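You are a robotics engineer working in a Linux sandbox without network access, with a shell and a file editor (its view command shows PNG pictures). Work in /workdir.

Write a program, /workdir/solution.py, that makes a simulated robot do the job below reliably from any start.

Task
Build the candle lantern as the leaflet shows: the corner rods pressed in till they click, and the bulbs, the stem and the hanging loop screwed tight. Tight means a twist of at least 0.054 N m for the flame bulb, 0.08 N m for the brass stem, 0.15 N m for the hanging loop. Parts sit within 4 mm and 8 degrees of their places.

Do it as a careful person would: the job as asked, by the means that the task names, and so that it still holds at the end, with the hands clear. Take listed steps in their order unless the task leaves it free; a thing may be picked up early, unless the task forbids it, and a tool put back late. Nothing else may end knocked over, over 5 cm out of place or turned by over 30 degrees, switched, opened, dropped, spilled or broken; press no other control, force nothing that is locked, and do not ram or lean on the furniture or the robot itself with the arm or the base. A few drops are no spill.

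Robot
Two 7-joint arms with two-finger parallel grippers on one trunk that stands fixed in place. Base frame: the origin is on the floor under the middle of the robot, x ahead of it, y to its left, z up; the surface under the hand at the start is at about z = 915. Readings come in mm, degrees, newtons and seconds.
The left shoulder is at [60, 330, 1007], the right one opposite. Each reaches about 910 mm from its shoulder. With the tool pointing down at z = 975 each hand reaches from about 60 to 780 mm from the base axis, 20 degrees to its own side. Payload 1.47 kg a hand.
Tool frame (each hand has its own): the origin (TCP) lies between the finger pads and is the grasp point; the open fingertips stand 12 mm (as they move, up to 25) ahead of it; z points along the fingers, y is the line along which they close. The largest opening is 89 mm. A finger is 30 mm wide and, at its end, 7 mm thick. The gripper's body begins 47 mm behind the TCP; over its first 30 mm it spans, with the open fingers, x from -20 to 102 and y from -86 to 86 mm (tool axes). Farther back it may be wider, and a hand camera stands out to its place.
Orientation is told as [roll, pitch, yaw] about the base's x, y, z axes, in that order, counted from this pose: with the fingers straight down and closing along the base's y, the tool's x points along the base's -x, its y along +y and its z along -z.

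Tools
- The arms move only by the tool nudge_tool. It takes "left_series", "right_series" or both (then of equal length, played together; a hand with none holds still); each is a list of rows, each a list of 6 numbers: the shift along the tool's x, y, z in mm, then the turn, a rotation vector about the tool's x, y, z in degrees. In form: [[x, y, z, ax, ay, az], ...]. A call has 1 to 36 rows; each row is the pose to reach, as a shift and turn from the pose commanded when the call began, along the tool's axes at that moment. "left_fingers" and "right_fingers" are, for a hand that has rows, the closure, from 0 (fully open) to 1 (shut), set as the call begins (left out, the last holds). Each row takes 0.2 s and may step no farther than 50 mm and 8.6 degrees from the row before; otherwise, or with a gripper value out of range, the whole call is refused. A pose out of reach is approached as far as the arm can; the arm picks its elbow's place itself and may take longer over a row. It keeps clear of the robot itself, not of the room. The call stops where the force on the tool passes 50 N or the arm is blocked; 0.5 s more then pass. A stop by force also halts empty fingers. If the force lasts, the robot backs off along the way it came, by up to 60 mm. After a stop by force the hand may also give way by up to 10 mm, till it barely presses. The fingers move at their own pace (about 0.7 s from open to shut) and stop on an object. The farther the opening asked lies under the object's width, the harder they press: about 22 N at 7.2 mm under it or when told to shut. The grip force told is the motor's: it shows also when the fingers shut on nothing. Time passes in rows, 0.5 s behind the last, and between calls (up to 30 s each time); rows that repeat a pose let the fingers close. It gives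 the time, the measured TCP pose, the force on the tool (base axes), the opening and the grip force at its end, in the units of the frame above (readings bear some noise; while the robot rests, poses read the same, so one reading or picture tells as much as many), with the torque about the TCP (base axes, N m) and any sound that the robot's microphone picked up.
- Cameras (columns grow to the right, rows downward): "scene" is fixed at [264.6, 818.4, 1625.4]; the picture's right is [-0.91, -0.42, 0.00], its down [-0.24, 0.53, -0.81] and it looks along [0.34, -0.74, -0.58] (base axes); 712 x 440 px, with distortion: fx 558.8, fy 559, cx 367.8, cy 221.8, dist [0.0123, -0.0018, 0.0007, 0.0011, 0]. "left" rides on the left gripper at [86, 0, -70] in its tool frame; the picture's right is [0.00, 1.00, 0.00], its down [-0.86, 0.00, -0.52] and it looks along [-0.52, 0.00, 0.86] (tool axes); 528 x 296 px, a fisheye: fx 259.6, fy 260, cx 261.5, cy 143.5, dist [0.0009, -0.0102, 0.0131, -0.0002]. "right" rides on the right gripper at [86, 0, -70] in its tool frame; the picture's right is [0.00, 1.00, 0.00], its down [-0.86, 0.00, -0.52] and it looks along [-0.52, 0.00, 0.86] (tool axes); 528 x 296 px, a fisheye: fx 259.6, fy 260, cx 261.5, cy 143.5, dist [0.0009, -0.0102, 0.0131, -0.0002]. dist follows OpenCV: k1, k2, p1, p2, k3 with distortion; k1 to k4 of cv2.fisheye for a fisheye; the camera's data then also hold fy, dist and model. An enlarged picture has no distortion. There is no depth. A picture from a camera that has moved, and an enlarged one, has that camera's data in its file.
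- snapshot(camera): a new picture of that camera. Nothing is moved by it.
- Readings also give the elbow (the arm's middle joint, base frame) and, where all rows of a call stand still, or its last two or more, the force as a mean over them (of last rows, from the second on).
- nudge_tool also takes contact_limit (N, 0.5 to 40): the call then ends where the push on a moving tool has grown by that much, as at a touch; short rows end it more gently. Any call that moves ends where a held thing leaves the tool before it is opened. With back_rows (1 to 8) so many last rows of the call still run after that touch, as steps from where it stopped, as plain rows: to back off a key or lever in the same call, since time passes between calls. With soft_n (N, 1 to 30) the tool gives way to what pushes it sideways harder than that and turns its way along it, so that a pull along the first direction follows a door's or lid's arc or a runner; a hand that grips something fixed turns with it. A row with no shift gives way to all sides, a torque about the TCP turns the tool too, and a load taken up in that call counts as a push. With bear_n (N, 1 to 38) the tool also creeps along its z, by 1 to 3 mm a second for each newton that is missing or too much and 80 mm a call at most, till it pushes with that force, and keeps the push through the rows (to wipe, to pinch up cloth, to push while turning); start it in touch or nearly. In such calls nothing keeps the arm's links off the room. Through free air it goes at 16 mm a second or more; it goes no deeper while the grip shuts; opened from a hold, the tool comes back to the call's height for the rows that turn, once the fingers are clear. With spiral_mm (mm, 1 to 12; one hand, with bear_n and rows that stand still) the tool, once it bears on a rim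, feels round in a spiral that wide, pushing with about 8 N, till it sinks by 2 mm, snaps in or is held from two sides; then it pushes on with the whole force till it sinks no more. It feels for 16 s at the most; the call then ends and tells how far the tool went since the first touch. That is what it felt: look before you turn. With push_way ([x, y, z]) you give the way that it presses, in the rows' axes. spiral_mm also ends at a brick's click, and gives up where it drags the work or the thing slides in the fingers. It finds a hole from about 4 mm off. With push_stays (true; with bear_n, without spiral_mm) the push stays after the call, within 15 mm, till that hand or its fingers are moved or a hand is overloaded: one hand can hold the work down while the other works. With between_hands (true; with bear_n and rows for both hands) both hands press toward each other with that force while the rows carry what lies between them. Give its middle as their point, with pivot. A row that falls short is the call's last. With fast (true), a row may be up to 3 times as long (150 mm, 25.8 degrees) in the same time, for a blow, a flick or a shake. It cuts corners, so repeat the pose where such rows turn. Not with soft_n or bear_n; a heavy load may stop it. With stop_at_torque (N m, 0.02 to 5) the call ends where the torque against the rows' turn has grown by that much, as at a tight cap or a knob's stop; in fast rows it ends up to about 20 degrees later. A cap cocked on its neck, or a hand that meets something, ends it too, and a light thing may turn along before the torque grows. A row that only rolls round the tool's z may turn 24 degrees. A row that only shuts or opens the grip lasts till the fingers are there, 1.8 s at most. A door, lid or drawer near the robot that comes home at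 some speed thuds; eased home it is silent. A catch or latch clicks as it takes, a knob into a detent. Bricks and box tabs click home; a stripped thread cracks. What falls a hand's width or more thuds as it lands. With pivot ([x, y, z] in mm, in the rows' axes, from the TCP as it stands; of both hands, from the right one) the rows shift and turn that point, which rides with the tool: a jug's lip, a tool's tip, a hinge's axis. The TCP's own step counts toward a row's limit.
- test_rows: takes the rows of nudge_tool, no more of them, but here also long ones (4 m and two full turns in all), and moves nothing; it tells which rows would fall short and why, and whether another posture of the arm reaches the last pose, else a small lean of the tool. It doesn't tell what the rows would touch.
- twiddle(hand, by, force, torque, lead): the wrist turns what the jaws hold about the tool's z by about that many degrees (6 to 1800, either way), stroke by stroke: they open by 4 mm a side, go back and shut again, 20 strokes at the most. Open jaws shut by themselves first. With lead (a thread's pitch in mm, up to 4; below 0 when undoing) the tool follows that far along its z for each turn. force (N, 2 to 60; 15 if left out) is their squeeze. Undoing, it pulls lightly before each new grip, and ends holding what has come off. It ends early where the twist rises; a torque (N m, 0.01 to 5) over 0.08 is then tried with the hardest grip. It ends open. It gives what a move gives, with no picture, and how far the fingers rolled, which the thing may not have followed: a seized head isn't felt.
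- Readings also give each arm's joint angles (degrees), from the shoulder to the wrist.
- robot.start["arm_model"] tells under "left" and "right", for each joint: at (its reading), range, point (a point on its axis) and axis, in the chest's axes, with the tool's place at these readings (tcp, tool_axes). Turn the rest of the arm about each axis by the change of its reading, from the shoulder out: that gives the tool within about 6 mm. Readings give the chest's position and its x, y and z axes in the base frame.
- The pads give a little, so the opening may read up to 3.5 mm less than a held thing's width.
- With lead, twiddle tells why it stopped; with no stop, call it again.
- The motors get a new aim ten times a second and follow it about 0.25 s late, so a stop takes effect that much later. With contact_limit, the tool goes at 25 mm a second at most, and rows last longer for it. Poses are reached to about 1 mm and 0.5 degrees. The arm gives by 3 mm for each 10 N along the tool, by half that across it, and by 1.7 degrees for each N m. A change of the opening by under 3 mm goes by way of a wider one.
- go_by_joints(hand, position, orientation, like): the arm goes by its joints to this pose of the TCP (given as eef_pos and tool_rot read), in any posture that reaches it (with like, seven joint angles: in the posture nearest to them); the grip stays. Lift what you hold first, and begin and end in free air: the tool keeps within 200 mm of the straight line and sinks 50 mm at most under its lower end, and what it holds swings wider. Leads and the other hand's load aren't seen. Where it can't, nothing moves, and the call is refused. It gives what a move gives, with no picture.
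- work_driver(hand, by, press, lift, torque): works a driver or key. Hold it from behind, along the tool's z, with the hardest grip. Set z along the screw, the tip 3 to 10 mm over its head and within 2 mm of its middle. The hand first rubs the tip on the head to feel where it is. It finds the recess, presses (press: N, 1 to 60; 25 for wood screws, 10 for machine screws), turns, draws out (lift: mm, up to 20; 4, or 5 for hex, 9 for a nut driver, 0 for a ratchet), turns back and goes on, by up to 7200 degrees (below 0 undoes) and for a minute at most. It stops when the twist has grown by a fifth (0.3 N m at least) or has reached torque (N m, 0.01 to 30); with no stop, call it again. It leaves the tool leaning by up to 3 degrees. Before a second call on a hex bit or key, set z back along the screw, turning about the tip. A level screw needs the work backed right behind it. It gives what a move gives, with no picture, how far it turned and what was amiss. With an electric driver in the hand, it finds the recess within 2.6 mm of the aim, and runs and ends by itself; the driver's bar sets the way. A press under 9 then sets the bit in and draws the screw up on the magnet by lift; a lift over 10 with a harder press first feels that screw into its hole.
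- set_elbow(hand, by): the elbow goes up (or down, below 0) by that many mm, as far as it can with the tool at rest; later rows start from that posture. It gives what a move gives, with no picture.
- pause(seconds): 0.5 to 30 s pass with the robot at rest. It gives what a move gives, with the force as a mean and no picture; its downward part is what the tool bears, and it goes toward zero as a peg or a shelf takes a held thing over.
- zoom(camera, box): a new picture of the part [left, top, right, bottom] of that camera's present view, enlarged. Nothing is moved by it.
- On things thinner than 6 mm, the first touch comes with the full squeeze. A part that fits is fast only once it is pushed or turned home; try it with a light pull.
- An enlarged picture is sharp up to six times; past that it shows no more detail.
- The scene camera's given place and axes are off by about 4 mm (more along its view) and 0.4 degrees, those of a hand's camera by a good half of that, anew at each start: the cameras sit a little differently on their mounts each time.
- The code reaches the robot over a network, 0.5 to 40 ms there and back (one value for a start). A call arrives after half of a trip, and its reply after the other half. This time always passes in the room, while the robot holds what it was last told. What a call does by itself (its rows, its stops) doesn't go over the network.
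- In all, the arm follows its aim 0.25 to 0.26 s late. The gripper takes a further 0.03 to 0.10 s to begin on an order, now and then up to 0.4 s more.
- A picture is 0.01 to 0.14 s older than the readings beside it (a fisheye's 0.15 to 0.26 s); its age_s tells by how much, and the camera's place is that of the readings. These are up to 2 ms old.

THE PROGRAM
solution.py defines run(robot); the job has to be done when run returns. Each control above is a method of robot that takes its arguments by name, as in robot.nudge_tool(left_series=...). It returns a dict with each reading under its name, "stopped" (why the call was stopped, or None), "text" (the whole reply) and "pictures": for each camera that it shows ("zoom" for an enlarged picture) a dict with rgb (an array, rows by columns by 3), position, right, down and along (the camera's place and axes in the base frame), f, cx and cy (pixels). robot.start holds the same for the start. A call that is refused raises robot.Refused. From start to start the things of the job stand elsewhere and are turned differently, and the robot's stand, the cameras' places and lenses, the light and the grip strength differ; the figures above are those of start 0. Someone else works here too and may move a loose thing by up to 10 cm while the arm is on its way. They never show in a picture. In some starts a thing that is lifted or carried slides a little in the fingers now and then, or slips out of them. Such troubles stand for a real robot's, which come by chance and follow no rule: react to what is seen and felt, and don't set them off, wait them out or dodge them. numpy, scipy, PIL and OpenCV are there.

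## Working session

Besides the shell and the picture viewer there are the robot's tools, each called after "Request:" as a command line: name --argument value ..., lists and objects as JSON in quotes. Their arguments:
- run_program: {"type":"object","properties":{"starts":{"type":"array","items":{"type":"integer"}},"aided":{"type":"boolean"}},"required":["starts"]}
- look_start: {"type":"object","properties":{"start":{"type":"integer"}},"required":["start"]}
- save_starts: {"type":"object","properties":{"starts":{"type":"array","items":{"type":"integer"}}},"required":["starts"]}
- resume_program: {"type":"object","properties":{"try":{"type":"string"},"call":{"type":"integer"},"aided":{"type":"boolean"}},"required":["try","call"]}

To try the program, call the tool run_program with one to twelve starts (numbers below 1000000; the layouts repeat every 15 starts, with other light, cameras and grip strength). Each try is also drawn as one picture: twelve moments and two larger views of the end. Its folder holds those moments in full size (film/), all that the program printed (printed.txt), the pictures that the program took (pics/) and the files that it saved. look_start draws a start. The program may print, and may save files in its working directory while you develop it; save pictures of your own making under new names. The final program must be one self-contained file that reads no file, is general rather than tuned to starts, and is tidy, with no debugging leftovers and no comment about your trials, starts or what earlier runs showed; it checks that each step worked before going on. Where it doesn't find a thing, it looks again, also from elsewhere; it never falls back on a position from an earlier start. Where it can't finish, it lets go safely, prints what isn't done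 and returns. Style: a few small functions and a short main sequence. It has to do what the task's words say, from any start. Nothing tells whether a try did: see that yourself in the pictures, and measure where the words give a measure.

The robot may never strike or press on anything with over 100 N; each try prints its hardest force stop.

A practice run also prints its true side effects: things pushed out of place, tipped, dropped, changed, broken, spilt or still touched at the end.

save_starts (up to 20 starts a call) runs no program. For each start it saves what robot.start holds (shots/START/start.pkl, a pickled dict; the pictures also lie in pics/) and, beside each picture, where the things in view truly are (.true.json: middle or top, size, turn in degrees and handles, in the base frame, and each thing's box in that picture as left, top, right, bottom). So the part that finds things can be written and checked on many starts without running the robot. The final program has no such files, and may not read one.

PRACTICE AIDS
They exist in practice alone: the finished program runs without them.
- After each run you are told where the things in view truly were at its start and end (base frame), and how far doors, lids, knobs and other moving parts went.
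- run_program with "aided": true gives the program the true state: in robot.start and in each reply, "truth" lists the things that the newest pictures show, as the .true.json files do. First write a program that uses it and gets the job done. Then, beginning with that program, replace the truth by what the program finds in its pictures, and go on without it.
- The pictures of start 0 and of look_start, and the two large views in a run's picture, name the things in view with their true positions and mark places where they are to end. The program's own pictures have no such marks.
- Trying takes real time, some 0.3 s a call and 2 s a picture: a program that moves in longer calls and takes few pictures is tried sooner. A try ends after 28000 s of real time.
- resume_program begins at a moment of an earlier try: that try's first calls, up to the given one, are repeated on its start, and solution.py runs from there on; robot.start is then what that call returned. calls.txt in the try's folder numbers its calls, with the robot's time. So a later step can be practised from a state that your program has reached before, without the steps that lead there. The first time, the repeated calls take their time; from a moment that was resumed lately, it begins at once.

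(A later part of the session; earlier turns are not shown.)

View /workdir/v/a.png

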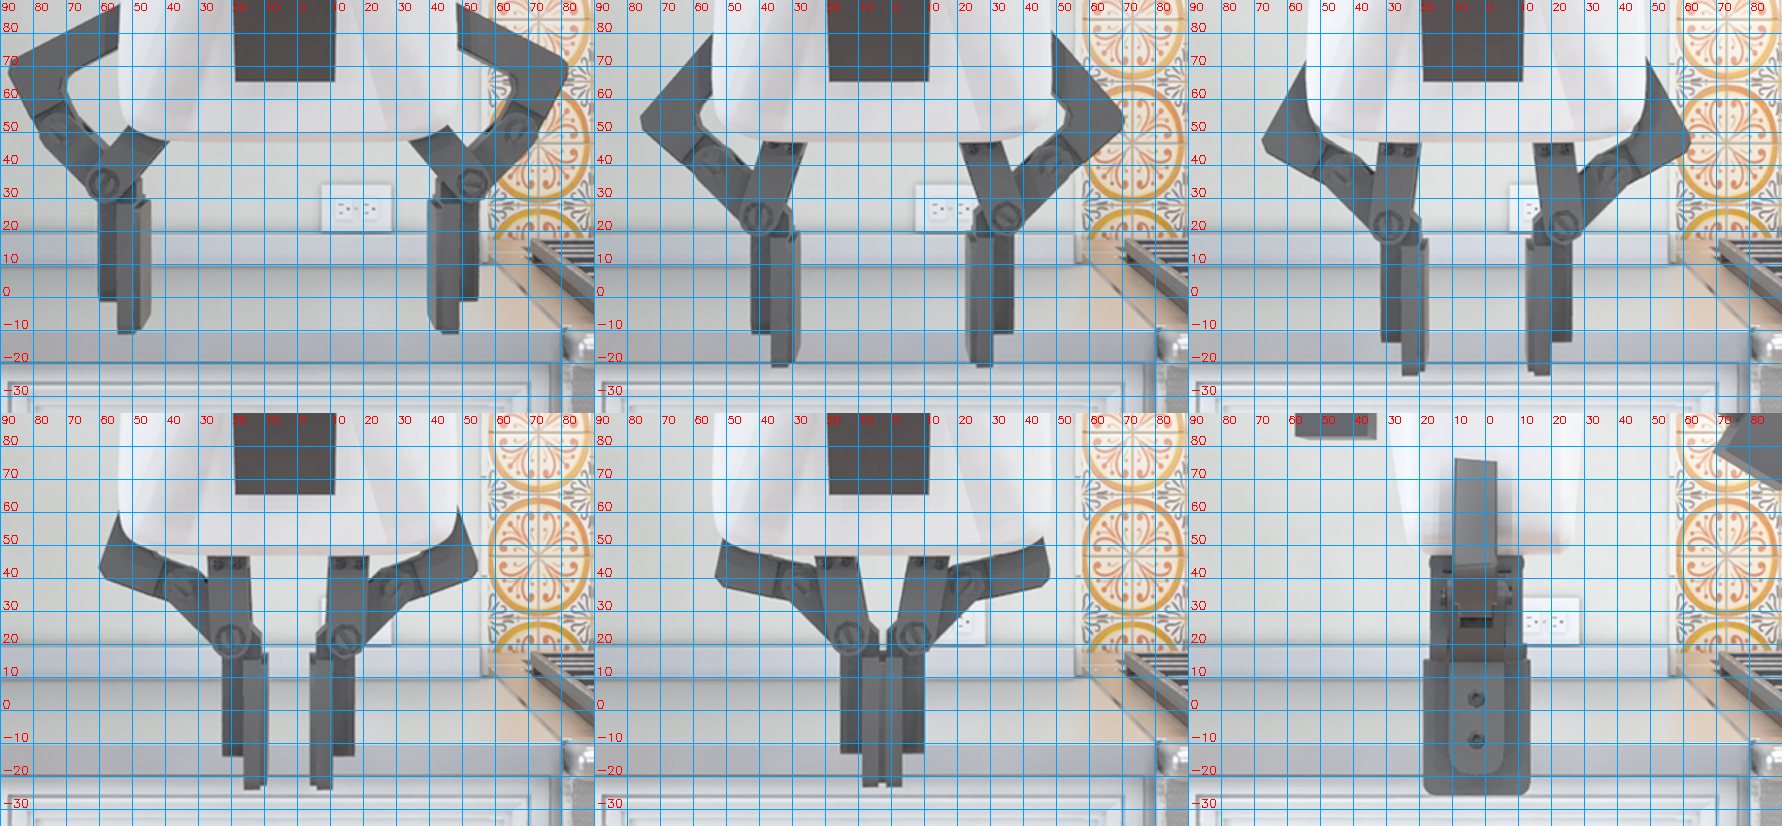

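View /workdir/v/b.png

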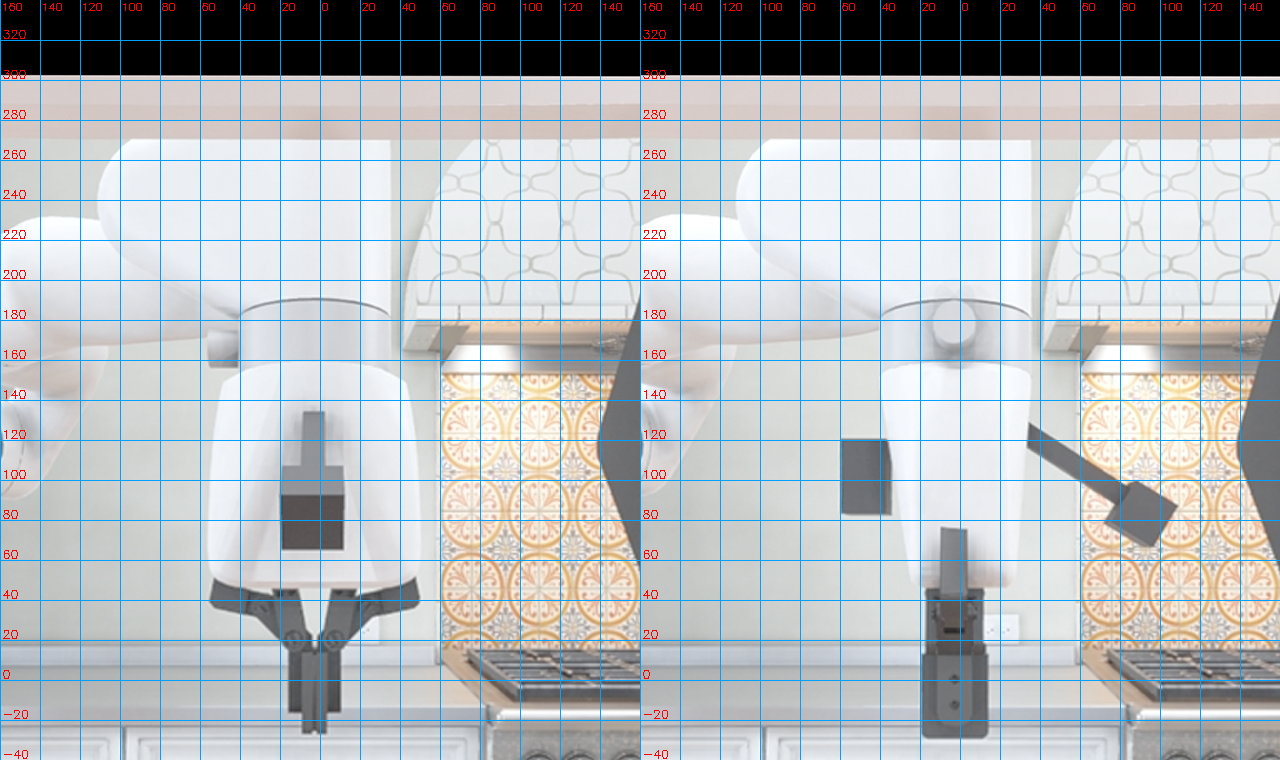

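```bash
cd /workdir && ls && wc -l src/*.py && cat src/a_head.py src/b_shapes.py
```

```text
__pycache__
cA.npy
cB.npy
calA.npy
calB.npy
dev.py
m2.py
m3.py
meas.py
mont.py
pics
runs
shots
solution.py
src
start0
t.py
v
xl.py
   61 src/a_head.py
  154 src/b_shapes.py
  230 src/c_vision.py
  445 total
"""Builds the candle lantern of the leaflet with two arms. Lengths are in mm, angles in degrees, poses 4 x 4 matrices."""
import itertools

import cv2
import numpy as np
from scipy import ndimage
from scipy.optimize import least_squares
from scipy.spatial.transform import Rotation

inv, norm = np.linalg.inv, np.linalg.norm
UP = np.array([0.0, 0.0, 1.0])
TABLE = 915.0


# ---------------------------------------------------------------- poses

def frame(origin=(0, 0, 0), turn=(0, 0, 0)):
    """The pose with this origin and this rotation vector."""
    pose = np.eye(4)
    pose[:3, :3] = Rotation.from_rotvec(turn, degrees=True).as_matrix()
    pose[:3, 3] = origin
    return pose


def shift(x=0.0, y=0.0, z=0.0):
    return frame((x, y, z))


def spin(x=0.0, y=0.0, z=0.0):
    return frame(turn=(x, y, z))


def twist(pose):
    """The six numbers of a pose: its origin and its rotation vector."""
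    return np.r_[pose[:3, 3], Rotation.from_matrix(pose[:3, :3]).as_rotvec(degrees=True)]


def carry(pose, points):
    return np.asarray(points, float) @ pose[:3, :3].T + pose[:3, 3]


def unit(vectors):
    return vectors / np.maximum(norm(vectors, axis=-1, keepdims=True), 1e-9)


def bearing(vector):
    return np.degrees(np.arctan2(vector[1], vector[0]))


def wrap(angle, period=360.0):
    return (angle + period / 2) % period - period / 2


def lean(pose):
    """The angle between a pose's z and the vertical."""
    return np.degrees(np.arccos(np.clip(pose[2, 2], -1, 1)))


def moved(pose, step, pivot):
    """The pose after a shift and a turn (six numbers, base axes) about a point."""
    return frame(pivot + step[:3], step[3:]) @ shift(*-pivot) @ pose


# ---------------------------------------------------------------- shapes

PALE, GREY, YELLOW = range(3)


class Solid:
    """A closed (radius, height) profile swept round z: as a circle, or as a rectangle with these half sides."""
    GRAIN = 4

    def __init__(self, profile, colour, place=np.eye(4), sides=None):
        self.profile, self.colour, self.place, self.sides = np.array(profile, float), colour, place, sides
        angles = np.radians(np.arange(0, 360, 10))
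        ring = np.array([(1, 1), (-1, 1), (-1, -1), (1, -1)]) * sides if sides else np.c_[np.cos(angles), np.sin(angles)]
        radius, height = self.profile.T
        corner = np.dstack([radius[:, None, None] * ring, np.repeat(height[:, None], len(ring), 1)])
        corner = carry(place, corner)
        above, beside = np.roll(corner, -1, 0), np.roll(corner, -1, 1)
        across = np.c_[np.roll(ring, -1, 0) - ring, np.zeros(len(ring))] @ place[:3, :3].T
        normal = unit(np.cross(across, above - corner))
        real = np.maximum(radius, np.roll(radius, -1)) > 0
        self.edges = np.concatenate([np.stack([corner, beside, normal, np.roll(normal, 1, 0)], 2)[radius > 0],
                                     np.stack([corner, above, normal, np.roll(normal, 1, 1)], 2)[real]]).reshape(-1, 4, 3)
        self.faces = np.stack([corner, beside, above, np.roll(above, -1, 1), normal], 2)[real].reshape(-1, 5, 3)
        self.floor = height.min()
        section = np.zeros((int(np.ptp(height) * self.GRAIN) + 5, int(radius.max() * self.GRAIN) + 3), np.uint8)
        cv2.fillPoly(section, [np.rint((self.profile - (0, self.floor)) * self.GRAIN + (0, 2)).astype(np.int32)], 1)
        self.section = cv2.erode(section, np.ones((5, 5), np.uint8)) > 0

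    def at(self, pose):
        return Solid(self.profile, self.colour, pose @ self.place, self.sides)

    def holds(self, points):
        x, y, z = np.moveaxis(carry(inv(self.place), points), -1, 0)
        radius = np.maximum(abs(x) / self.sides[0], abs(y) / self.sides[1]) if self.sides else np.sqrt(x * x + y * y)
        rows, columns = self.section.shape
        return self.section[np.clip((z - self.floor) * self.GRAIN + 2.5, 0, rows - 1).astype(int),
                            np.minimum(radius * self.GRAIN + 0.5, columns - 1).astype(int)]


class Shape:
    """A thing made of solids. It looks the same after a turn of `period` about its z (0: after any turn)."""

    def __init__(self, name, solids, period=0):
        self.name, self.solids, self.period = name, solids, period
        self.edges = np.concatenate([solid.edges for solid in solids])
        self.sharp = (self.edges[:, 2] * self.edges[:, 3]).sum(1) < 0.75
        self.low, self.high = self.edges[:, 0].min(0), self.edges[:, 0].max(0)
        self.middle, self.radius = (self.low + self.high) / 2, norm(self.high - self.low) / 2
        faces = np.concatenate([solid.faces for solid in solids])
        area = norm(np.cross(faces[:, 3] - faces[:, 0], faces[:, 2] - faces[:, 1]), axis=1) / 2
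        count = int(np.clip(area.sum() / 25, 150, 1500))
        pick = np.searchsorted(np.cumsum(area), (np.arange(count) + 0.5) * area.sum() / count)
        u, v = (np.arange(count)[:, None] * (0.7549, 0.5698) % 1).T[..., None]
        a, b, c, d, self.normals = faces[pick].transpose(1, 0, 2)
        self.skin = (a * (1 - u) + b * u) * (1 - v) + (c * (1 - u) + d * u) * v
        self.colours = np.concatenate([[solid.colour] * len(solid.faces) for solid in solids])[pick]

    def hides(self, points, eye):
        """Which points (own frame) this shape hides from the eye."""
        rays = unit(eye - points)
        with np.errstate(divide="ignore", invalid="ignore"):
            walls = np.array([(self.low - points) / rays, (self.high - points) / rays])
        near, far = np.maximum(np.nanmax(walls.min(0), 1), 0.8), np.nanmin(walls.max(0), 1)
        hidden, meets = np.zeros(len(points), bool), far > near
        if meets.any():
            steps = np.linspace(0, 1, int(np.clip((far - near)[meets].max() / 1.5, 4, 48)))
            depth = near[meets, None] + (far - near)[meets, None] * steps
            samples = points[meets, None] + rays[meets, None] * depth[..., None]
            hidden[meets] = np.any([solid.holds(samples).any(1) for solid in self.solids], 0)
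        return hidden

    def outline(self, pose, eye, count):
        """Points on the edges that the eye sees, with the edges' directions (base frame)."""
        eye = carry(inv(pose), eye)
        start, end, left, right = self.edges.transpose(1, 0, 2)
        sight = unit(eye - start)
        front = np.array([(left * sight).sum(1) > 0, (right * sight).sum(1) > 0])
        shown = (front[0] != front[1]) | (self.sharp & front.any(0))
        start, along = start[shown], (end - start)[shown]
        lengths = norm(np.cross(along, sight[shown]), axis=1) + 1e-6
        marks = (np.arange(count) + 0.5) * lengths.sum() / count
        pick = np.searchsorted(np.cumsum(lengths), marks)
        points = start[pick] + along[pick] * (1 - (np.cumsum(lengths)[pick] - marks) / lengths[pick])[:, None]
        seen = ~self.hides(points, eye)
        return carry(pose, points[seen]), unit(along[pick][seen]) @ pose[:3, :3].T

    def face(self, pose, eye, count):
        """Points on the surface that the eye sees, with their colour classes."""
        eye = carry(inv(pose), eye)
        pick = np.flatnonzero((self.normals * unit(eye - self.skin)).sum(1) > 0.4)
        pick = pick[::max(1, len(pick) // count)]
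        pick = pick[~self.hides(self.skin[pick], eye)]
        return carry(pose, self.skin[pick]), self.colours[pick]


def tube(outer, bottom, top, inner=0.0):
    return [(inner, bottom), (outer, bottom), (outer, top), (inner, top)]


def turned(*outline):
    return [(0, outline[0][1]), *outline, (0, outline[-1][1])]


def block(low, high, colour=GREY, place=np.eye(4)):
    middle, half = np.add(low, high) / 2, np.subtract(high, low) / 2
    size = half[:2].min()
    return Solid(tube(size, low[2], high[2]), colour, place @ shift(*middle[:2]), tuple(half[:2] / size))


def wire(start, end, radius, colour):
    along = np.subtract(end, start, dtype=float)
    turn = unit(np.cross(UP, along)) * np.degrees(np.arccos(unit(along)[2]))
    return Solid(tube(radius, 0, norm(along)), colour, frame(start, turn))


def fourfold(*solids):
    return [solid.at(spin(z=90 * k)) for k in range(4) for solid in solids]


SQUARE = (1, 1)
CORNERS = [spin(z=90 * k) @ shift(66, 66) for k in range(4)]
SOCKETS = [spin(z=90 * k) @ shift(46) for k in range(4)]
ROD_HOLES = [shift(0, 100 - 50 * k, 8) for k in range(5)]
BULB_HOLES = [shift(0, 75 - 50 * k, 6) for k in range(4)]
ARCH = [(9, 9, 50), (28, 28, 46), (46, 46, 36), (57, 57, 23), (59, 59, 12)]

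BASE = Shape("base", [
    Solid(tube(76, 3, 9), GREY, sides=SQUARE), Solid(tube(69.5, 8, 16, 62.5), GREY, sides=SQUARE),
    Solid(turned((6, 8), (6, 52), (4, 56)), GREY, sides=SQUARE), Solid(turned((4, 55), (4, 69.5), (3, 71)), GREY),
    *fourfold(Solid(tube(9.45, 8, 31, 5.3), GREY, CORNERS[0]))], 90)
SPACER = Shape("spacer", [Solid(tube(14.95, 0, 22, 9.1), YELLOW)])
CROSS = Shape("cross", [
    Solid(tube(12.8, 0, 29, 6.4), YELLOW, sides=SQUARE),
    *fourfold(Solid(tube(14.6, 14, 16), YELLOW, SOCKETS[0]), Solid(tube(7.9, 15, 60, 5.7), GREY, SOCKETS[0]),
              wire((12, 0, 12), (34, 0, 6), 2.7, YELLOW))], 90)
SLEEVE = Shape("sleeve", [Solid(tube(10.95, 0, 44, 8.5), PALE)])
BULB = Shape("bulb", [
    Solid(turned((3.6, 0), (5.2, 2), (5.2, 12)), GREY),
    Solid(turned((7, 11), (10.3, 17), (11.8, 24), (11.8, 31), (10, 40), (6.5, 49), (1, 58)), PALE)])
ROD = Shape("rod", [
    Solid(turned((1.2, 0), (4, 6), (4, 14)), YELLOW), Solid(tube(5.9, 13, 151), GREY),
    Solid(turned((3.9, 150), (3.9, 157), (1.1, 163)), YELLOW)])
STEM = Shape("stem", [Solid(turned((7, 0), (7, 149), (3.5, 151)), YELLOW), Solid(turned((2.9, 150), (2.9, 190), (1.8, 192)), GREY)])
TOP = Shape("top frame", [
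    Solid(tube(69.5, 2, 11, 62.5), GREY, sides=SQUARE), Solid(tube(13.95, 41, 60, 3.65), GREY),
    *fourfold(Solid(tube(9.45, 0, 14, 4.45), GREY, CORNERS[0]), *[wire(a, b, 3, GREY) for a, b in zip(ARCH, ARCH[1:])])], 90)
ROSETTE = Shape("rosette", [Solid(tube(17.4, 0, 8, 3.6), YELLOW)])
LOOP = Shape("loop", [
    Solid(turned((11, 0), (11, 13), (5, 16)), GREY),
    Solid([(13.7 + 3 * np.cos(a), 3 * np.sin(a)) for a in np.radians(np.arange(0, 360, 30))], GREY, frame((0, 0, 31), (90, 0, 0)))], 180)
ROD_RACK = Shape("rod rack", [block((-30, -130, 0), (30, 130, 36), YELLOW)], 180)
BULB_RACK = Shape("bulb rack", [block((-28, -100, 0), (28, 100, 20), YELLOW)], 180)
```

```bash
cd /workdir && cat src/c_vision.py && cat dev.py && cat xl.py
```

```text
# ---------------------------------------------------------------- seeing

def softstep(value, width):
    return np.clip(0.5 + value / width, 0, 1)


class Picture:
    """An enlarged picture. `blockers` are the (shape, pose) pairs that stand in its view."""

    def __init__(self, data, correction=np.eye(4), blockers=()):
        self.given = np.eye(4)
        self.given[:3, :3] = Rotation.from_matrix(np.array([data["right"], data["down"], data["along"]]).T).as_matrix()
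        self.given[:3, 3] = data["position"]
        self.pose, self.blockers = self.given @ correction, list(blockers)
        self.focal, self.centre = data["f"], np.array([data["cx"], data["cy"]]) - 0.3
        self.image = cv2.GaussianBlur(np.asarray(data["rgb"], np.float32), (0, 0), 0.9)
        self.cache = {}

    @property
    def eye(self):
        return self.pose[:3, 3]

    def project(self, points):
        local = (points - self.eye) @ self.pose[:3, :3]
        return local[..., :2] / np.maximum(local[..., 2:], 1.0) * self.focal + self.centre

    def grain(self, point):
        """Millimetres per pixel at a point."""
        return max((point - self.eye) @ self.pose[:3, 2], 1.0) / self.focal

    def frames(self, pixels, margin=3):
        return ((pixels > margin) & (pixels < np.array(self.image.shape[1::-1]) - 1 - margin)).all(-1)

    def shows(self, points, others=()):
        shown = self.frames(self.project(points))
        for shape, pose in [*self.blockers, *others]:
            if shown.any():
                shown[shown] = ~shape.hides(carry(inv(pose), points[shown]), carry(inv(pose), self.eye))
        return shown

    def normals(self, points, directions):
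        along = unit(self.project(points + 0.1 * directions) - self.project(points))
        return np.c_[-along[:, 1], along[:, 0]]

    def edge_maps(self, scale):
        """For eight directions, how clearly an edge runs near each pixel of the picture shrunk by `scale`."""
        if scale not in self.cache:
            small = cv2.resize(self.image, None, fx=1 / scale, fy=1 / scale, interpolation=cv2.INTER_AREA)
            dx, dy = cv2.Scharr(small, -1, 1, 0) / 32, cv2.Scharr(small, -1, 0, 1) / 32
            slope = np.array([norm(dx * np.cos(a) + dy * np.sin(a), axis=2) for a in np.radians(np.arange(8) * 22.5)])
            slope = np.maximum(slope - np.roll(slope, 4, 0) - 1.5, 0)
            self.cache[scale] = (slope / (slope + 5)).astype(np.float32)
        return self.cache[scale]

    def colour_maps(self):
        """How pale, grey and yellow each pixel is beside the table's pinkish wood."""
        if "colours" not in self.cache:
            red, green, blue = np.log(cv2.GaussianBlur(self.image, (0, 0), 1) + 10).transpose(2, 0, 1)
            pink, gold = red - green, green - blue
            wood = (gold < 0.3) & (green > np.percentile(green, 35))
            wood &= pink >= np.percentile(pink[wood], 40)
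            yellow = softstep(gold - np.median(gold[wood]) - 0.2, 0.1)
            tint, light = np.median(pink[wood]), green - np.median(green[wood])
            plain = softstep(tint - min(0.055, 0.4 * tint) - pink, 0.04)
            self.cache["colours"] = np.array([plain * softstep(light + 0.45, 0.2) * (1 - yellow),
                                              np.maximum(plain * softstep(0.1 - light, 0.1), softstep(-0.35 - light, 0.2)) * (1 - yellow), yellow])
        return self.cache["colours"]

    def nearest_edges(self, pixels, normals, span):
        """The distance along each normal to the clearest edge within `span` pixels, and its strength."""
        steps = np.arange(-span - 2, span + 3.0)
        grid = (pixels[:, None] + normals[:, None] * steps[:, None]).astype(np.float32)
        side = np.c_[normals[:, 1], -normals[:, 0]][:, None].astype(np.float32)
        strip = sum(cv2.remap(self.image, grid + k * side, None, cv2.INTER_CUBIC, borderMode=cv2.BORDER_REPLICATE) for k in (-1.5, 0, 1.5)) / 3
        slope = norm(strip[:, 2:] - strip[:, :-2], axis=2) / 2
        before, here, after = slope[:, :-2], slope[:, 1:-1], slope[:, 2:]
        peaks = np.where((here >= before) & (here > after), here, 0)
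        best = np.arange(len(pixels)), np.argmax(peaks / (peaks + 10) * np.exp(-(steps[2:-2] / (span + 1)) ** 2), 1)
        bend = np.minimum(before[best] - 2 * here[best] + after[best], -1e-6)
        return steps[2:-2][best[1]] + np.clip((before[best] - after[best]) / (2 * bend), -0.5, 0.5), peaks[best]


def sample(maps, layers, picture, points, offsets, scale=1):
    """The mean of the maps under the points for each offset of the points, and the share of them in the picture."""
    turn = picture.pose[:3, :3].astype(np.float32)
    x, y, z = np.moveaxis((points - picture.eye).astype(np.float32) @ turn + (offsets.astype(np.float32) @ turn)[:, None], -1, 0)
    zoom = picture.focal / scale / np.maximum(z, 1)
    column, row = ((c * zoom + (middle + 0.5) / scale).astype(int) for c, middle in zip((x, y), picture.centre.astype(np.float32)))
    inside = (column > 0) & (row > 0) & (column < maps.shape[2]) & (row < maps.shape[1])
    values = maps[layers, row * inside, column * inside] * inside
    return values.sum(1) / np.maximum(inside.sum(1), 1), inside.mean(1)


def likeness(shape, pose, picture, offsets, step, by_colour=False, others=()):
    """How well the picture shows the shape at the pose plus each offset (NaN where it is out of view)."""
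    scores, middle = np.full(len(offsets), np.nan), carry(pose, shape.middle)
    live = picture.frames(picture.project(middle + offsets), -40)
    weight = np.ones(len(offsets))
    if by_colour and live.any():
        points, colours = shape.face(pose, picture.eye, 12 + int(shape.radius / 5))
        if len(points):
            weight[live], share = sample(picture.colour_maps(), colours, picture, points, offsets[live])
            live[live] = share > 0.6
        scores[live] = 0
        live &= weight > 0.25
    if live.any():
        points, directions = shape.outline(pose, picture.eye, 70 + int(shape.radius))
        if not by_colour:
            shown = picture.shows(points, others)
            points, directions = points[shown], directions[shown]
        if len(points) > 8:
            scale = int(np.clip(0.7 * step / picture.grain(middle), 1, 8))
            layers = np.rint(bearing(picture.normals(points, directions).T) / 22.5).astype(int) % 8
            value, share = sample(picture.edge_maps(scale), layers, picture, points, offsets[live], scale)
            scores[live] = np.where(share > 0.5, value * np.minimum(0.4 + weight[live], 1), np.nan)
    return scores


def scan(shape, stances, pictures, area, step=2.5):
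    """Places on the table where the pictures together show the shape in one of the stances: (score, pose), best first."""
    xs, ys = (np.arange(low, high, step) for low, high in area)
    grid = np.stack([*np.meshgrid(xs, ys, indexing="ij"), np.zeros((len(xs), len(ys)))], -1)
    size = int(130 / step)
    best, which = np.zeros(grid.shape[:2]), np.zeros(grid.shape[:2], int)
    for number, stance in enumerate(stances):
        total, views = np.zeros_like(best), np.zeros_like(best)
        for picture in pictures:
            scores = np.empty_like(best)
            for i, j in itertools.product(range(0, len(xs), size), range(0, len(ys), size)):
                cell = grid[i:i + size, j:j + size]
                centre = cell.mean((0, 1))
                scores[i:i + size, j:j + size] = likeness(shape, shift(*centre[:2], TABLE) @ stance, picture,
                                                          (cell - centre).reshape(-1, 3), step, True).reshape(cell.shape[:2])
            seen = np.isfinite(scores) & picture.shows((grid + (0, 0, TABLE + 20)).reshape(-1, 3)).reshape(best.shape)
            scores = np.nan_to_num(scores)
            total += seen * (0.15 * scores + 0.85 * ndimage.maximum_filter(scores, 2 * int(5 / step) + 1))
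            views += seen
        total /= views + 0.2
        which[total > best] = number
        best = np.maximum(best, total)
    peaks = np.argwhere((best == ndimage.maximum_filter(best, int(20 / step) | 1)) & (best > 0.15))
    found = [(best[i, j], shift(xs[i], ys[j], TABLE) @ stances[which[i, j]]) for i, j in peaks]
    return sorted(found, key=lambda item: -item[0])


def snap(shape, poses, picture, axes, reach, step, others=()):
    """Of the poses, shifted along the two axes within `reach`, the one that the picture shows best."""
    marks = np.arange(-reach, reach + 0.01, step)
    offsets = np.array(list(itertools.product(marks, marks))) @ np.asarray(axes, float)
    scores = np.nan_to_num([likeness(shape, pose, picture, offsets, step, others=others) for pose in poses])
    number, best = np.unravel_index(np.argmax(scores - 1e-4 * norm(offsets, axis=1)), scores.shape)
    return shift(*offsets[best]) @ poses[number]


def match(shape, pose, picture, span, others=()):
    """The shape's visible edge points, their normals in the picture, and the misses and strengths of the edges found there."""
    points, directions = shape.outline(pose, picture.eye, 250 + int(5 * shape.radius))
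    shown = picture.shows(points, others)
    points, normals = points[shown], picture.normals(points[shown], directions[shown])
    if not len(points):
        return points, normals, np.zeros(0), np.zeros(0)
    pixels = int(np.clip(np.ceil(span / picture.grain(points.mean(0))), 2, 16))
    return points, normals, *picture.nearest_edges(picture.project(points), normals, pixels)


def fit(shape, pose, pictures, freedom, axes=np.eye(3), pivot=None, others=(), spans=(2.5, 1.6, 1.0, 0.7, 0.5)):
    """Lays the shape's edges onto the pictures' edges. `freedom` is how far the pose may be off along and about the axes.
    Gives the pose and the share of the shape's edges that the pictures confirm."""
    pivot = carry(pose, shape.middle) if pivot is None else pivot
    basis = np.kron(np.eye(2), axes) * freedom
    first, state, share = pose, np.zeros(6), 0.0
    for span in spans:
        rows, misses, weights, grains = [], [], [], []
        for picture in pictures:
            points, normals, miss, strength = match(shape, pose, picture, span, others)
            slope = np.stack([((picture.project(points + 0.1 * e) - picture.project(points)) * normals).sum(1) * 10 for e in np.eye(3)], 1)
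            rows.append(np.c_[slope, np.radians(np.cross(points - pivot, slope))] @ basis)
            misses.append(miss)
            weights.append(softstep(strength - 3, 3))
            grains.append(np.full(len(miss), picture.grain(pivot)))
        rows, misses, weights, grains = map(np.concatenate, (rows, misses, weights, grains))
        if len(rows) < 20:
            return first, 0.0
        change, scatter = np.zeros(6), np.maximum(0.3 * span / grains, 0.5)
        for _ in range(6):
            trust = 0.1 * weights / (scatter ** 2 + (misses - rows @ change) ** 2)
            change = np.linalg.solve(rows.T * trust @ rows + np.eye(6), rows.T * trust @ misses - state)
        state += change
        pose = moved(first, basis @ state, pivot)
        share = np.mean(weights * (abs(misses - rows @ change) < np.maximum(0.35 / grains, 1.0)))
    return pose, share


ON_TABLE, FREE = (10, 10, 0, 0, 0, 10), (10, 10, 10, 3, 3, 10)


def turns(shape, pose, within, step):
    """The pose turned about the vertical through its middle, as far as that shows on the shape."""
    period = shape.period if lean(pose) < 30 else 360
    within = min(within, period / 2)
    return [moved(pose, np.array([0, 0, 0, 0, 0, angle]), carry(pose, shape.middle))
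            for angle in (np.arange(-within, within + 0.01, step) if period else [0])]


def pin_down(shape, pose, picture, reach=10.0, others=()):
    """The exact pose of a thing that is about at this pose and at this height."""
    pose = snap(shape, turns(shape, pose, 8 + 200 / shape.radius, 150 / shape.radius), picture, np.eye(3)[:2], reach, 1.0, others)
    return fit(shape, pose, [picture], ON_TABLE, others=others)


def solve_mount(shape, pose, pictures):
    """The error of a camera's mount, from pictures of one thing taken from several sides; also the share of edges that agree."""
    sightings = []
    for picture in pictures:
        own, share = fit(shape, pin_down(shape, pose, picture, 14.0)[0], [picture], FREE)
        points, normals, miss, strength = match(shape, own, picture, 0.5)
        clear = strength > 4
        sightings.append((picture, carry(inv(own), points[clear]), normals[clear], (picture.project(points) + normals * miss[:, None])[clear]))

    def misses(state):
        placed, result = moved(pose, state[6:], pose[:3, 3]), [state / (2, 2, 2, 0.4, 0.4, 0.4, 10, 10, 1, 0.1, 0.1, 10)]
        for picture, points, normals, pixels in sightings:
            picture.pose = picture.given @ frame(state[:3], state[3:6])
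            result.append(((picture.project(carry(placed, points)) - pixels) * normals).sum(1))
        return np.concatenate(result)

    state = least_squares(misses, least_squares(misses, np.zeros(12), loss="soft_l1").x, loss="cauchy", f_scale=0.7).x
    return frame(state[:3], state[3:6]), moved(pose, state[6:], pose[:3, 3]), np.mean(abs(misses(state)) < 1.5)
import glob,json,time,pickle,sys,os
for _f in sorted(glob.glob('/workdir/src/*.py')): exec(compile(open(_f).read(),_f,'exec'))
from PIL import Image
np.set_printoptions(precision=2,suppress=True,linewidth=170)
def load(f,corr=np.eye(4)):
    d=json.load(open(f[:-4]+'.json'));d['rgb']=np.array(Image.open(f).convert('RGB'));p=Picture(d,corr);p.rgb=d['rgb'];p.name=f;return p
def zooms(run): return [load(f) for f in sorted(glob.glob(f'/workdir/runs/{run}*/pics/*zoom.png'))]
def overlay(pic,items,s=1.0,n=500,others=()):
    im=cv2.resize(getattr(pic,'rgb',pic.image.astype(np.uint8)),None,fx=s,fy=s,interpolation=cv2.INTER_CUBIC)
    for sh,po in items:
        P,_=sh.outline(po,pic.eye,n);P=P[pic.shows(P,others)]
        for u in (pic.project(P)+.5)*s-.5: cv2.circle(im,tuple((u*16).astype(int)),8,(0,255,0),-1,cv2.LINE_AA,4)
    return im
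def sheet(ims,out='/workdir/v/a.png',cols=3):
    h=max(i.shape[0] for i in ims);w=max(i.shape[1] for i in ims)
    ims=[np.pad(i,((0,h-i.shape[0]),(0,w-i.shape[1]),(0,0))) for i in ims]
    while len(ims)%cols:ims.append(ims[0]*0)
    Image.fromarray(np.vstack([np.hstack(ims[i:i+cols]) for i in range(0,len(ims),cols)])).save(out)
def side(pc,o,w,h,s):
    d=np.array(o[:2])-pc.eye[:2];d/=np.linalg.norm(d);e=np.array([d[1],-d[0],0])
    u,z=np.meshgrid(np.arange(-w*s,w*s)/s,np.arange(h[1]*s,h[0]*s,-1)/s)
    P=np.array([o[0],o[1],915])+u[...,None]*e+z[...,None]*[0,0,1]
    g=pc.project(P).astype(np.float32);im=cv2.remap(pc.rgb,g[...,0],g[...,1],cv2.INTER_CUBIC)
    st=5 if s>4 else 20
    for k in range(h[0],h[1]):
        if k%st==0: cv2.line(im,(0,int((h[1]-k)*s)),(im.shape[1],int((h[1]-k)*s)),(0,160,255),1);cv2.putText(im,str(k),(2,int((h[1]-k)*s)-2),0,.4,(255,0,0))
    for k in range(-w,w):
        if k%st==0: cv2.line(im,(int((k+w)*s),0),(int((k+w)*s),im.shape[0]),(0,160,255),1)
    return im
def ray(pc,u): return pc.pose[:3,:3]@np.append((np.asarray(u,float)-pc.centre)/pc.focal,1)
def onz(pc,u,z):
    d=ray(pc,u);return pc.eye+d*(z-pc.eye[2])/d[2]
def tri(obs):
    M=np.zeros((3,3));b=np.zeros(3)
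    for pc,u in obs:
        d=unit(ray(pc,u));m=np.eye(3)-np.outer(d,d);M+=m;b+=m@pc.eye
    return np.linalg.solve(M,b)
import numpy as np, time, pickle
from scipy.spatial.transform import Rotation as Rot
R0=np.diag([-1.,1.,-1.])
def rot(rpy): return Rot.from_euler('xyz',rpy,degrees=True).as_matrix()@R0
def rpy(R): return Rot.from_matrix(R@R0).as_euler('xyz',degrees=True)
def brief(r,h):
    return f"t={r['time']} p={r[h+'_eef_pos']} r={r[h+'_tool_rot']} F={r[h+'_ft_force']} M={r[h+'_moment']} o={r[h+'_opening']} g={r[h+'_grip_force']} stop={r['stopped']} "+' | '.join(l for l in r['text'].split('\n') if not l.startswith(('left_','right_','chest','time')))
class X:
    def __init__(s,robot):
        s.rb=robot;s.r=robot.start;s.pics=[]
    def pose(s,h): return np.array(s.r[h+'_eef_pos']),rot(s.r[h+'_tool_rot'])
    def call(s,name,h,**k):
        t=time.time();s.r=getattr(s.rb,name)(**k);print(name,h,brief(s.r,h),list(s.r.get('pictures',{})),f'{time.time()-t:.1f}s');return s.r
    def move(s,h,p=None,R=None,step=40,hold=1,fingers=None,**k):
        p0,Rc=s.pose(h)
        p=p0 if p is None else np.array(p,float);R=Rc if R is None else R
        d=Rc.T@(p-p0);w=Rot.from_matrix(Rc.T@R).as_rotvec(degrees=True)
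        n=int(max(1,np.ceil(np.linalg.norm(d)/step),np.ceil(np.linalg.norm(w)/8)))
        rows=[list(np.r_[d,w]*(i+1)/n) for i in range(n)];rows+=[rows[-1]]*hold
        a={h+'_series':[[float(x) for x in r] for r in rows]}
        if fingers is not None:a[h+'_fingers']=fingers
        return s.call('nudge_tool',h,**a,**k)
    def zoom(s,h,box,tag=''):
        t=time.time();r=s.rb.zoom(camera=h,box=[int(b) for b in box]);p=r['pictures']['zoom']
        print("zoom",tag,r['text'],p['rgb'].shape,p['f'],p['cx'],p['cy'],p['along'],f'{time.time()-t:.1f}s')
        s.pics.append((tag,h,s.pose(h) if h!='scene' else None,dict(p)));return p
    def look(s,h,P,half,tag=''):
        p,R=s.pose(h);C=p+R@[86,0,-70];a=np.radians(31.2)
        A=R@np.array([[0,1,0],[-np.cos(a),0,-np.sin(a)],[-np.sin(a),0,np.cos(a)]]).T
        q=A.T@(np.array(P)-C);th=np.arctan2(np.hypot(q[0],q[1]),q[2]);u=np.array([261.5,143.5])+260*th*q[:2]/np.hypot(q[0],q[1])
        hp=260*half/np.linalg.norm(q)
        return s.zoom(h,[max(0,u[0]-hp*1.78),max(0,u[1]-hp),min(528,u[0]+hp*1.78),min(296,u[1]+hp)],tag)
    def save(s): pickle.dump(s.pics,open('pics.pkl','wb'))
def Rz(a): return Rot.from_euler('z',a,degrees=True).as_matrix()
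def Ry(a): return Rot.from_euler('y',a,degrees=True).as_matrix()
def tool(yaw,tilt=0): return Rz(yaw)@R0@Ry(tilt)
def view(x,h,P,yaw,tilt,dist,half,tag):
    R=tool(yaw,tilt);a=np.radians(31.2)
    C=np.array(P)-dist*(R@[-np.sin(a),0,np.cos(a)])
    x.move(h,C-R@[86,0,-70],R,hold=2)
    sq(x,h,P,half,tag)
def sq(x,h,P,half,tag):
    p,R=x.pose(h);C=p+R@[86,0,-70];a=np.radians(31.2)
    A=R@np.array([[0,1,0],[-np.cos(a),0,-np.sin(a)],[-np.sin(a),0,np.cos(a)]]).T
    q=A.T@(np.array(P)-C);th=np.arctan2(np.hypot(q[0],q[1]),q[2]);u=np.array([261.5,143.5])+260*th*q[:2]/np.hypot(q[0],q[1])
    hp=260*np.arctan(half/np.linalg.norm(q))
    return x.zoom(h,np.clip([u[0]-hp,u[1]-hp,u[0]+hp,u[1]+hp],0,[528,296,528,296]),tag)
```

View /workdir/start0/pics/000_scene.png

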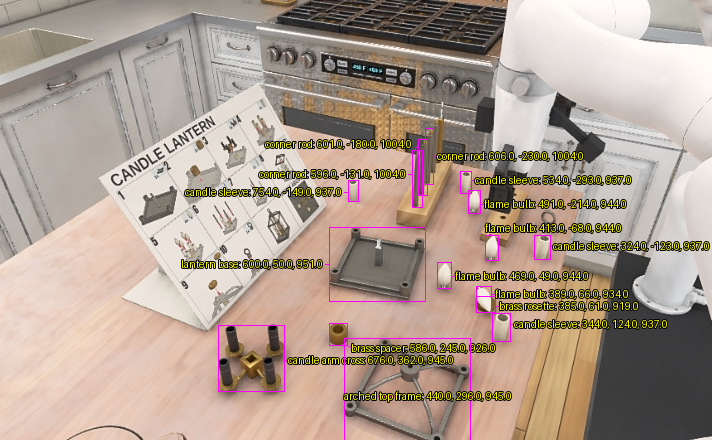

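```bash
cd /workdir && ls shots/0 shots/0/pics && python3 - <<'E'
import json,glob
print(open(glob.glob('shots/0/pics/*scene.true.json')[0]).read()[:900])
E
```

```text
shots/0:
pics
start.pkl

shots/0/pics:
000_left.json
000_left.png
000_left.true.json
000_right.json
000_right.png
000_right.true.json
000_scene.json
000_scene.png
000_scene.true.json
{"time_s": 0.0, "things": [{"name": "lantern base", "centre": [600.0, 50.0, 951.0], "size": [152.0, 152.0, 71.0], "yaw": -171.0, "tilt": 0, "foot_top_z": [915.0, 986.0], "box": [329, 227, 425, 301]}, {"name": "brass spacer", "centre": [586.0, 245.0, 926.0], "size": [30.0, 30.0, 22.0], "yaw": 155.0, "tilt": 0, "foot_top_z": [915.0, 937.0], "box": [329, 323, 347, 345]}, {"name": "candle arm cross", "centre": [676.0, 362.0, 945.0], "size": [122.0, 122.0, 60.0], "yaw": 72.0, "tilt": 0, "foot_top_z": [915.0, 975.0], "box": [218, 325, 284, 391]}, {"name": "candle sleeve", "centre": [344.0, 124.0, 937.0], "size": [22.0, 22.0, 44.0], "yaw": -101.0, "tilt": 0, "foot_top_z": [915.0, 959.0], "box": [492, 313, 510, 341]}, {"name": "candle sleeve", "centre": [754.0, -149.0, 937.0], "size": [22.0, 22.0, 44.0], "yaw": 163.0, "tilt": 0, "foot_top_z": [915.0, 959.0], "box": [348, 180, 358, 201]}, {"name"
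```

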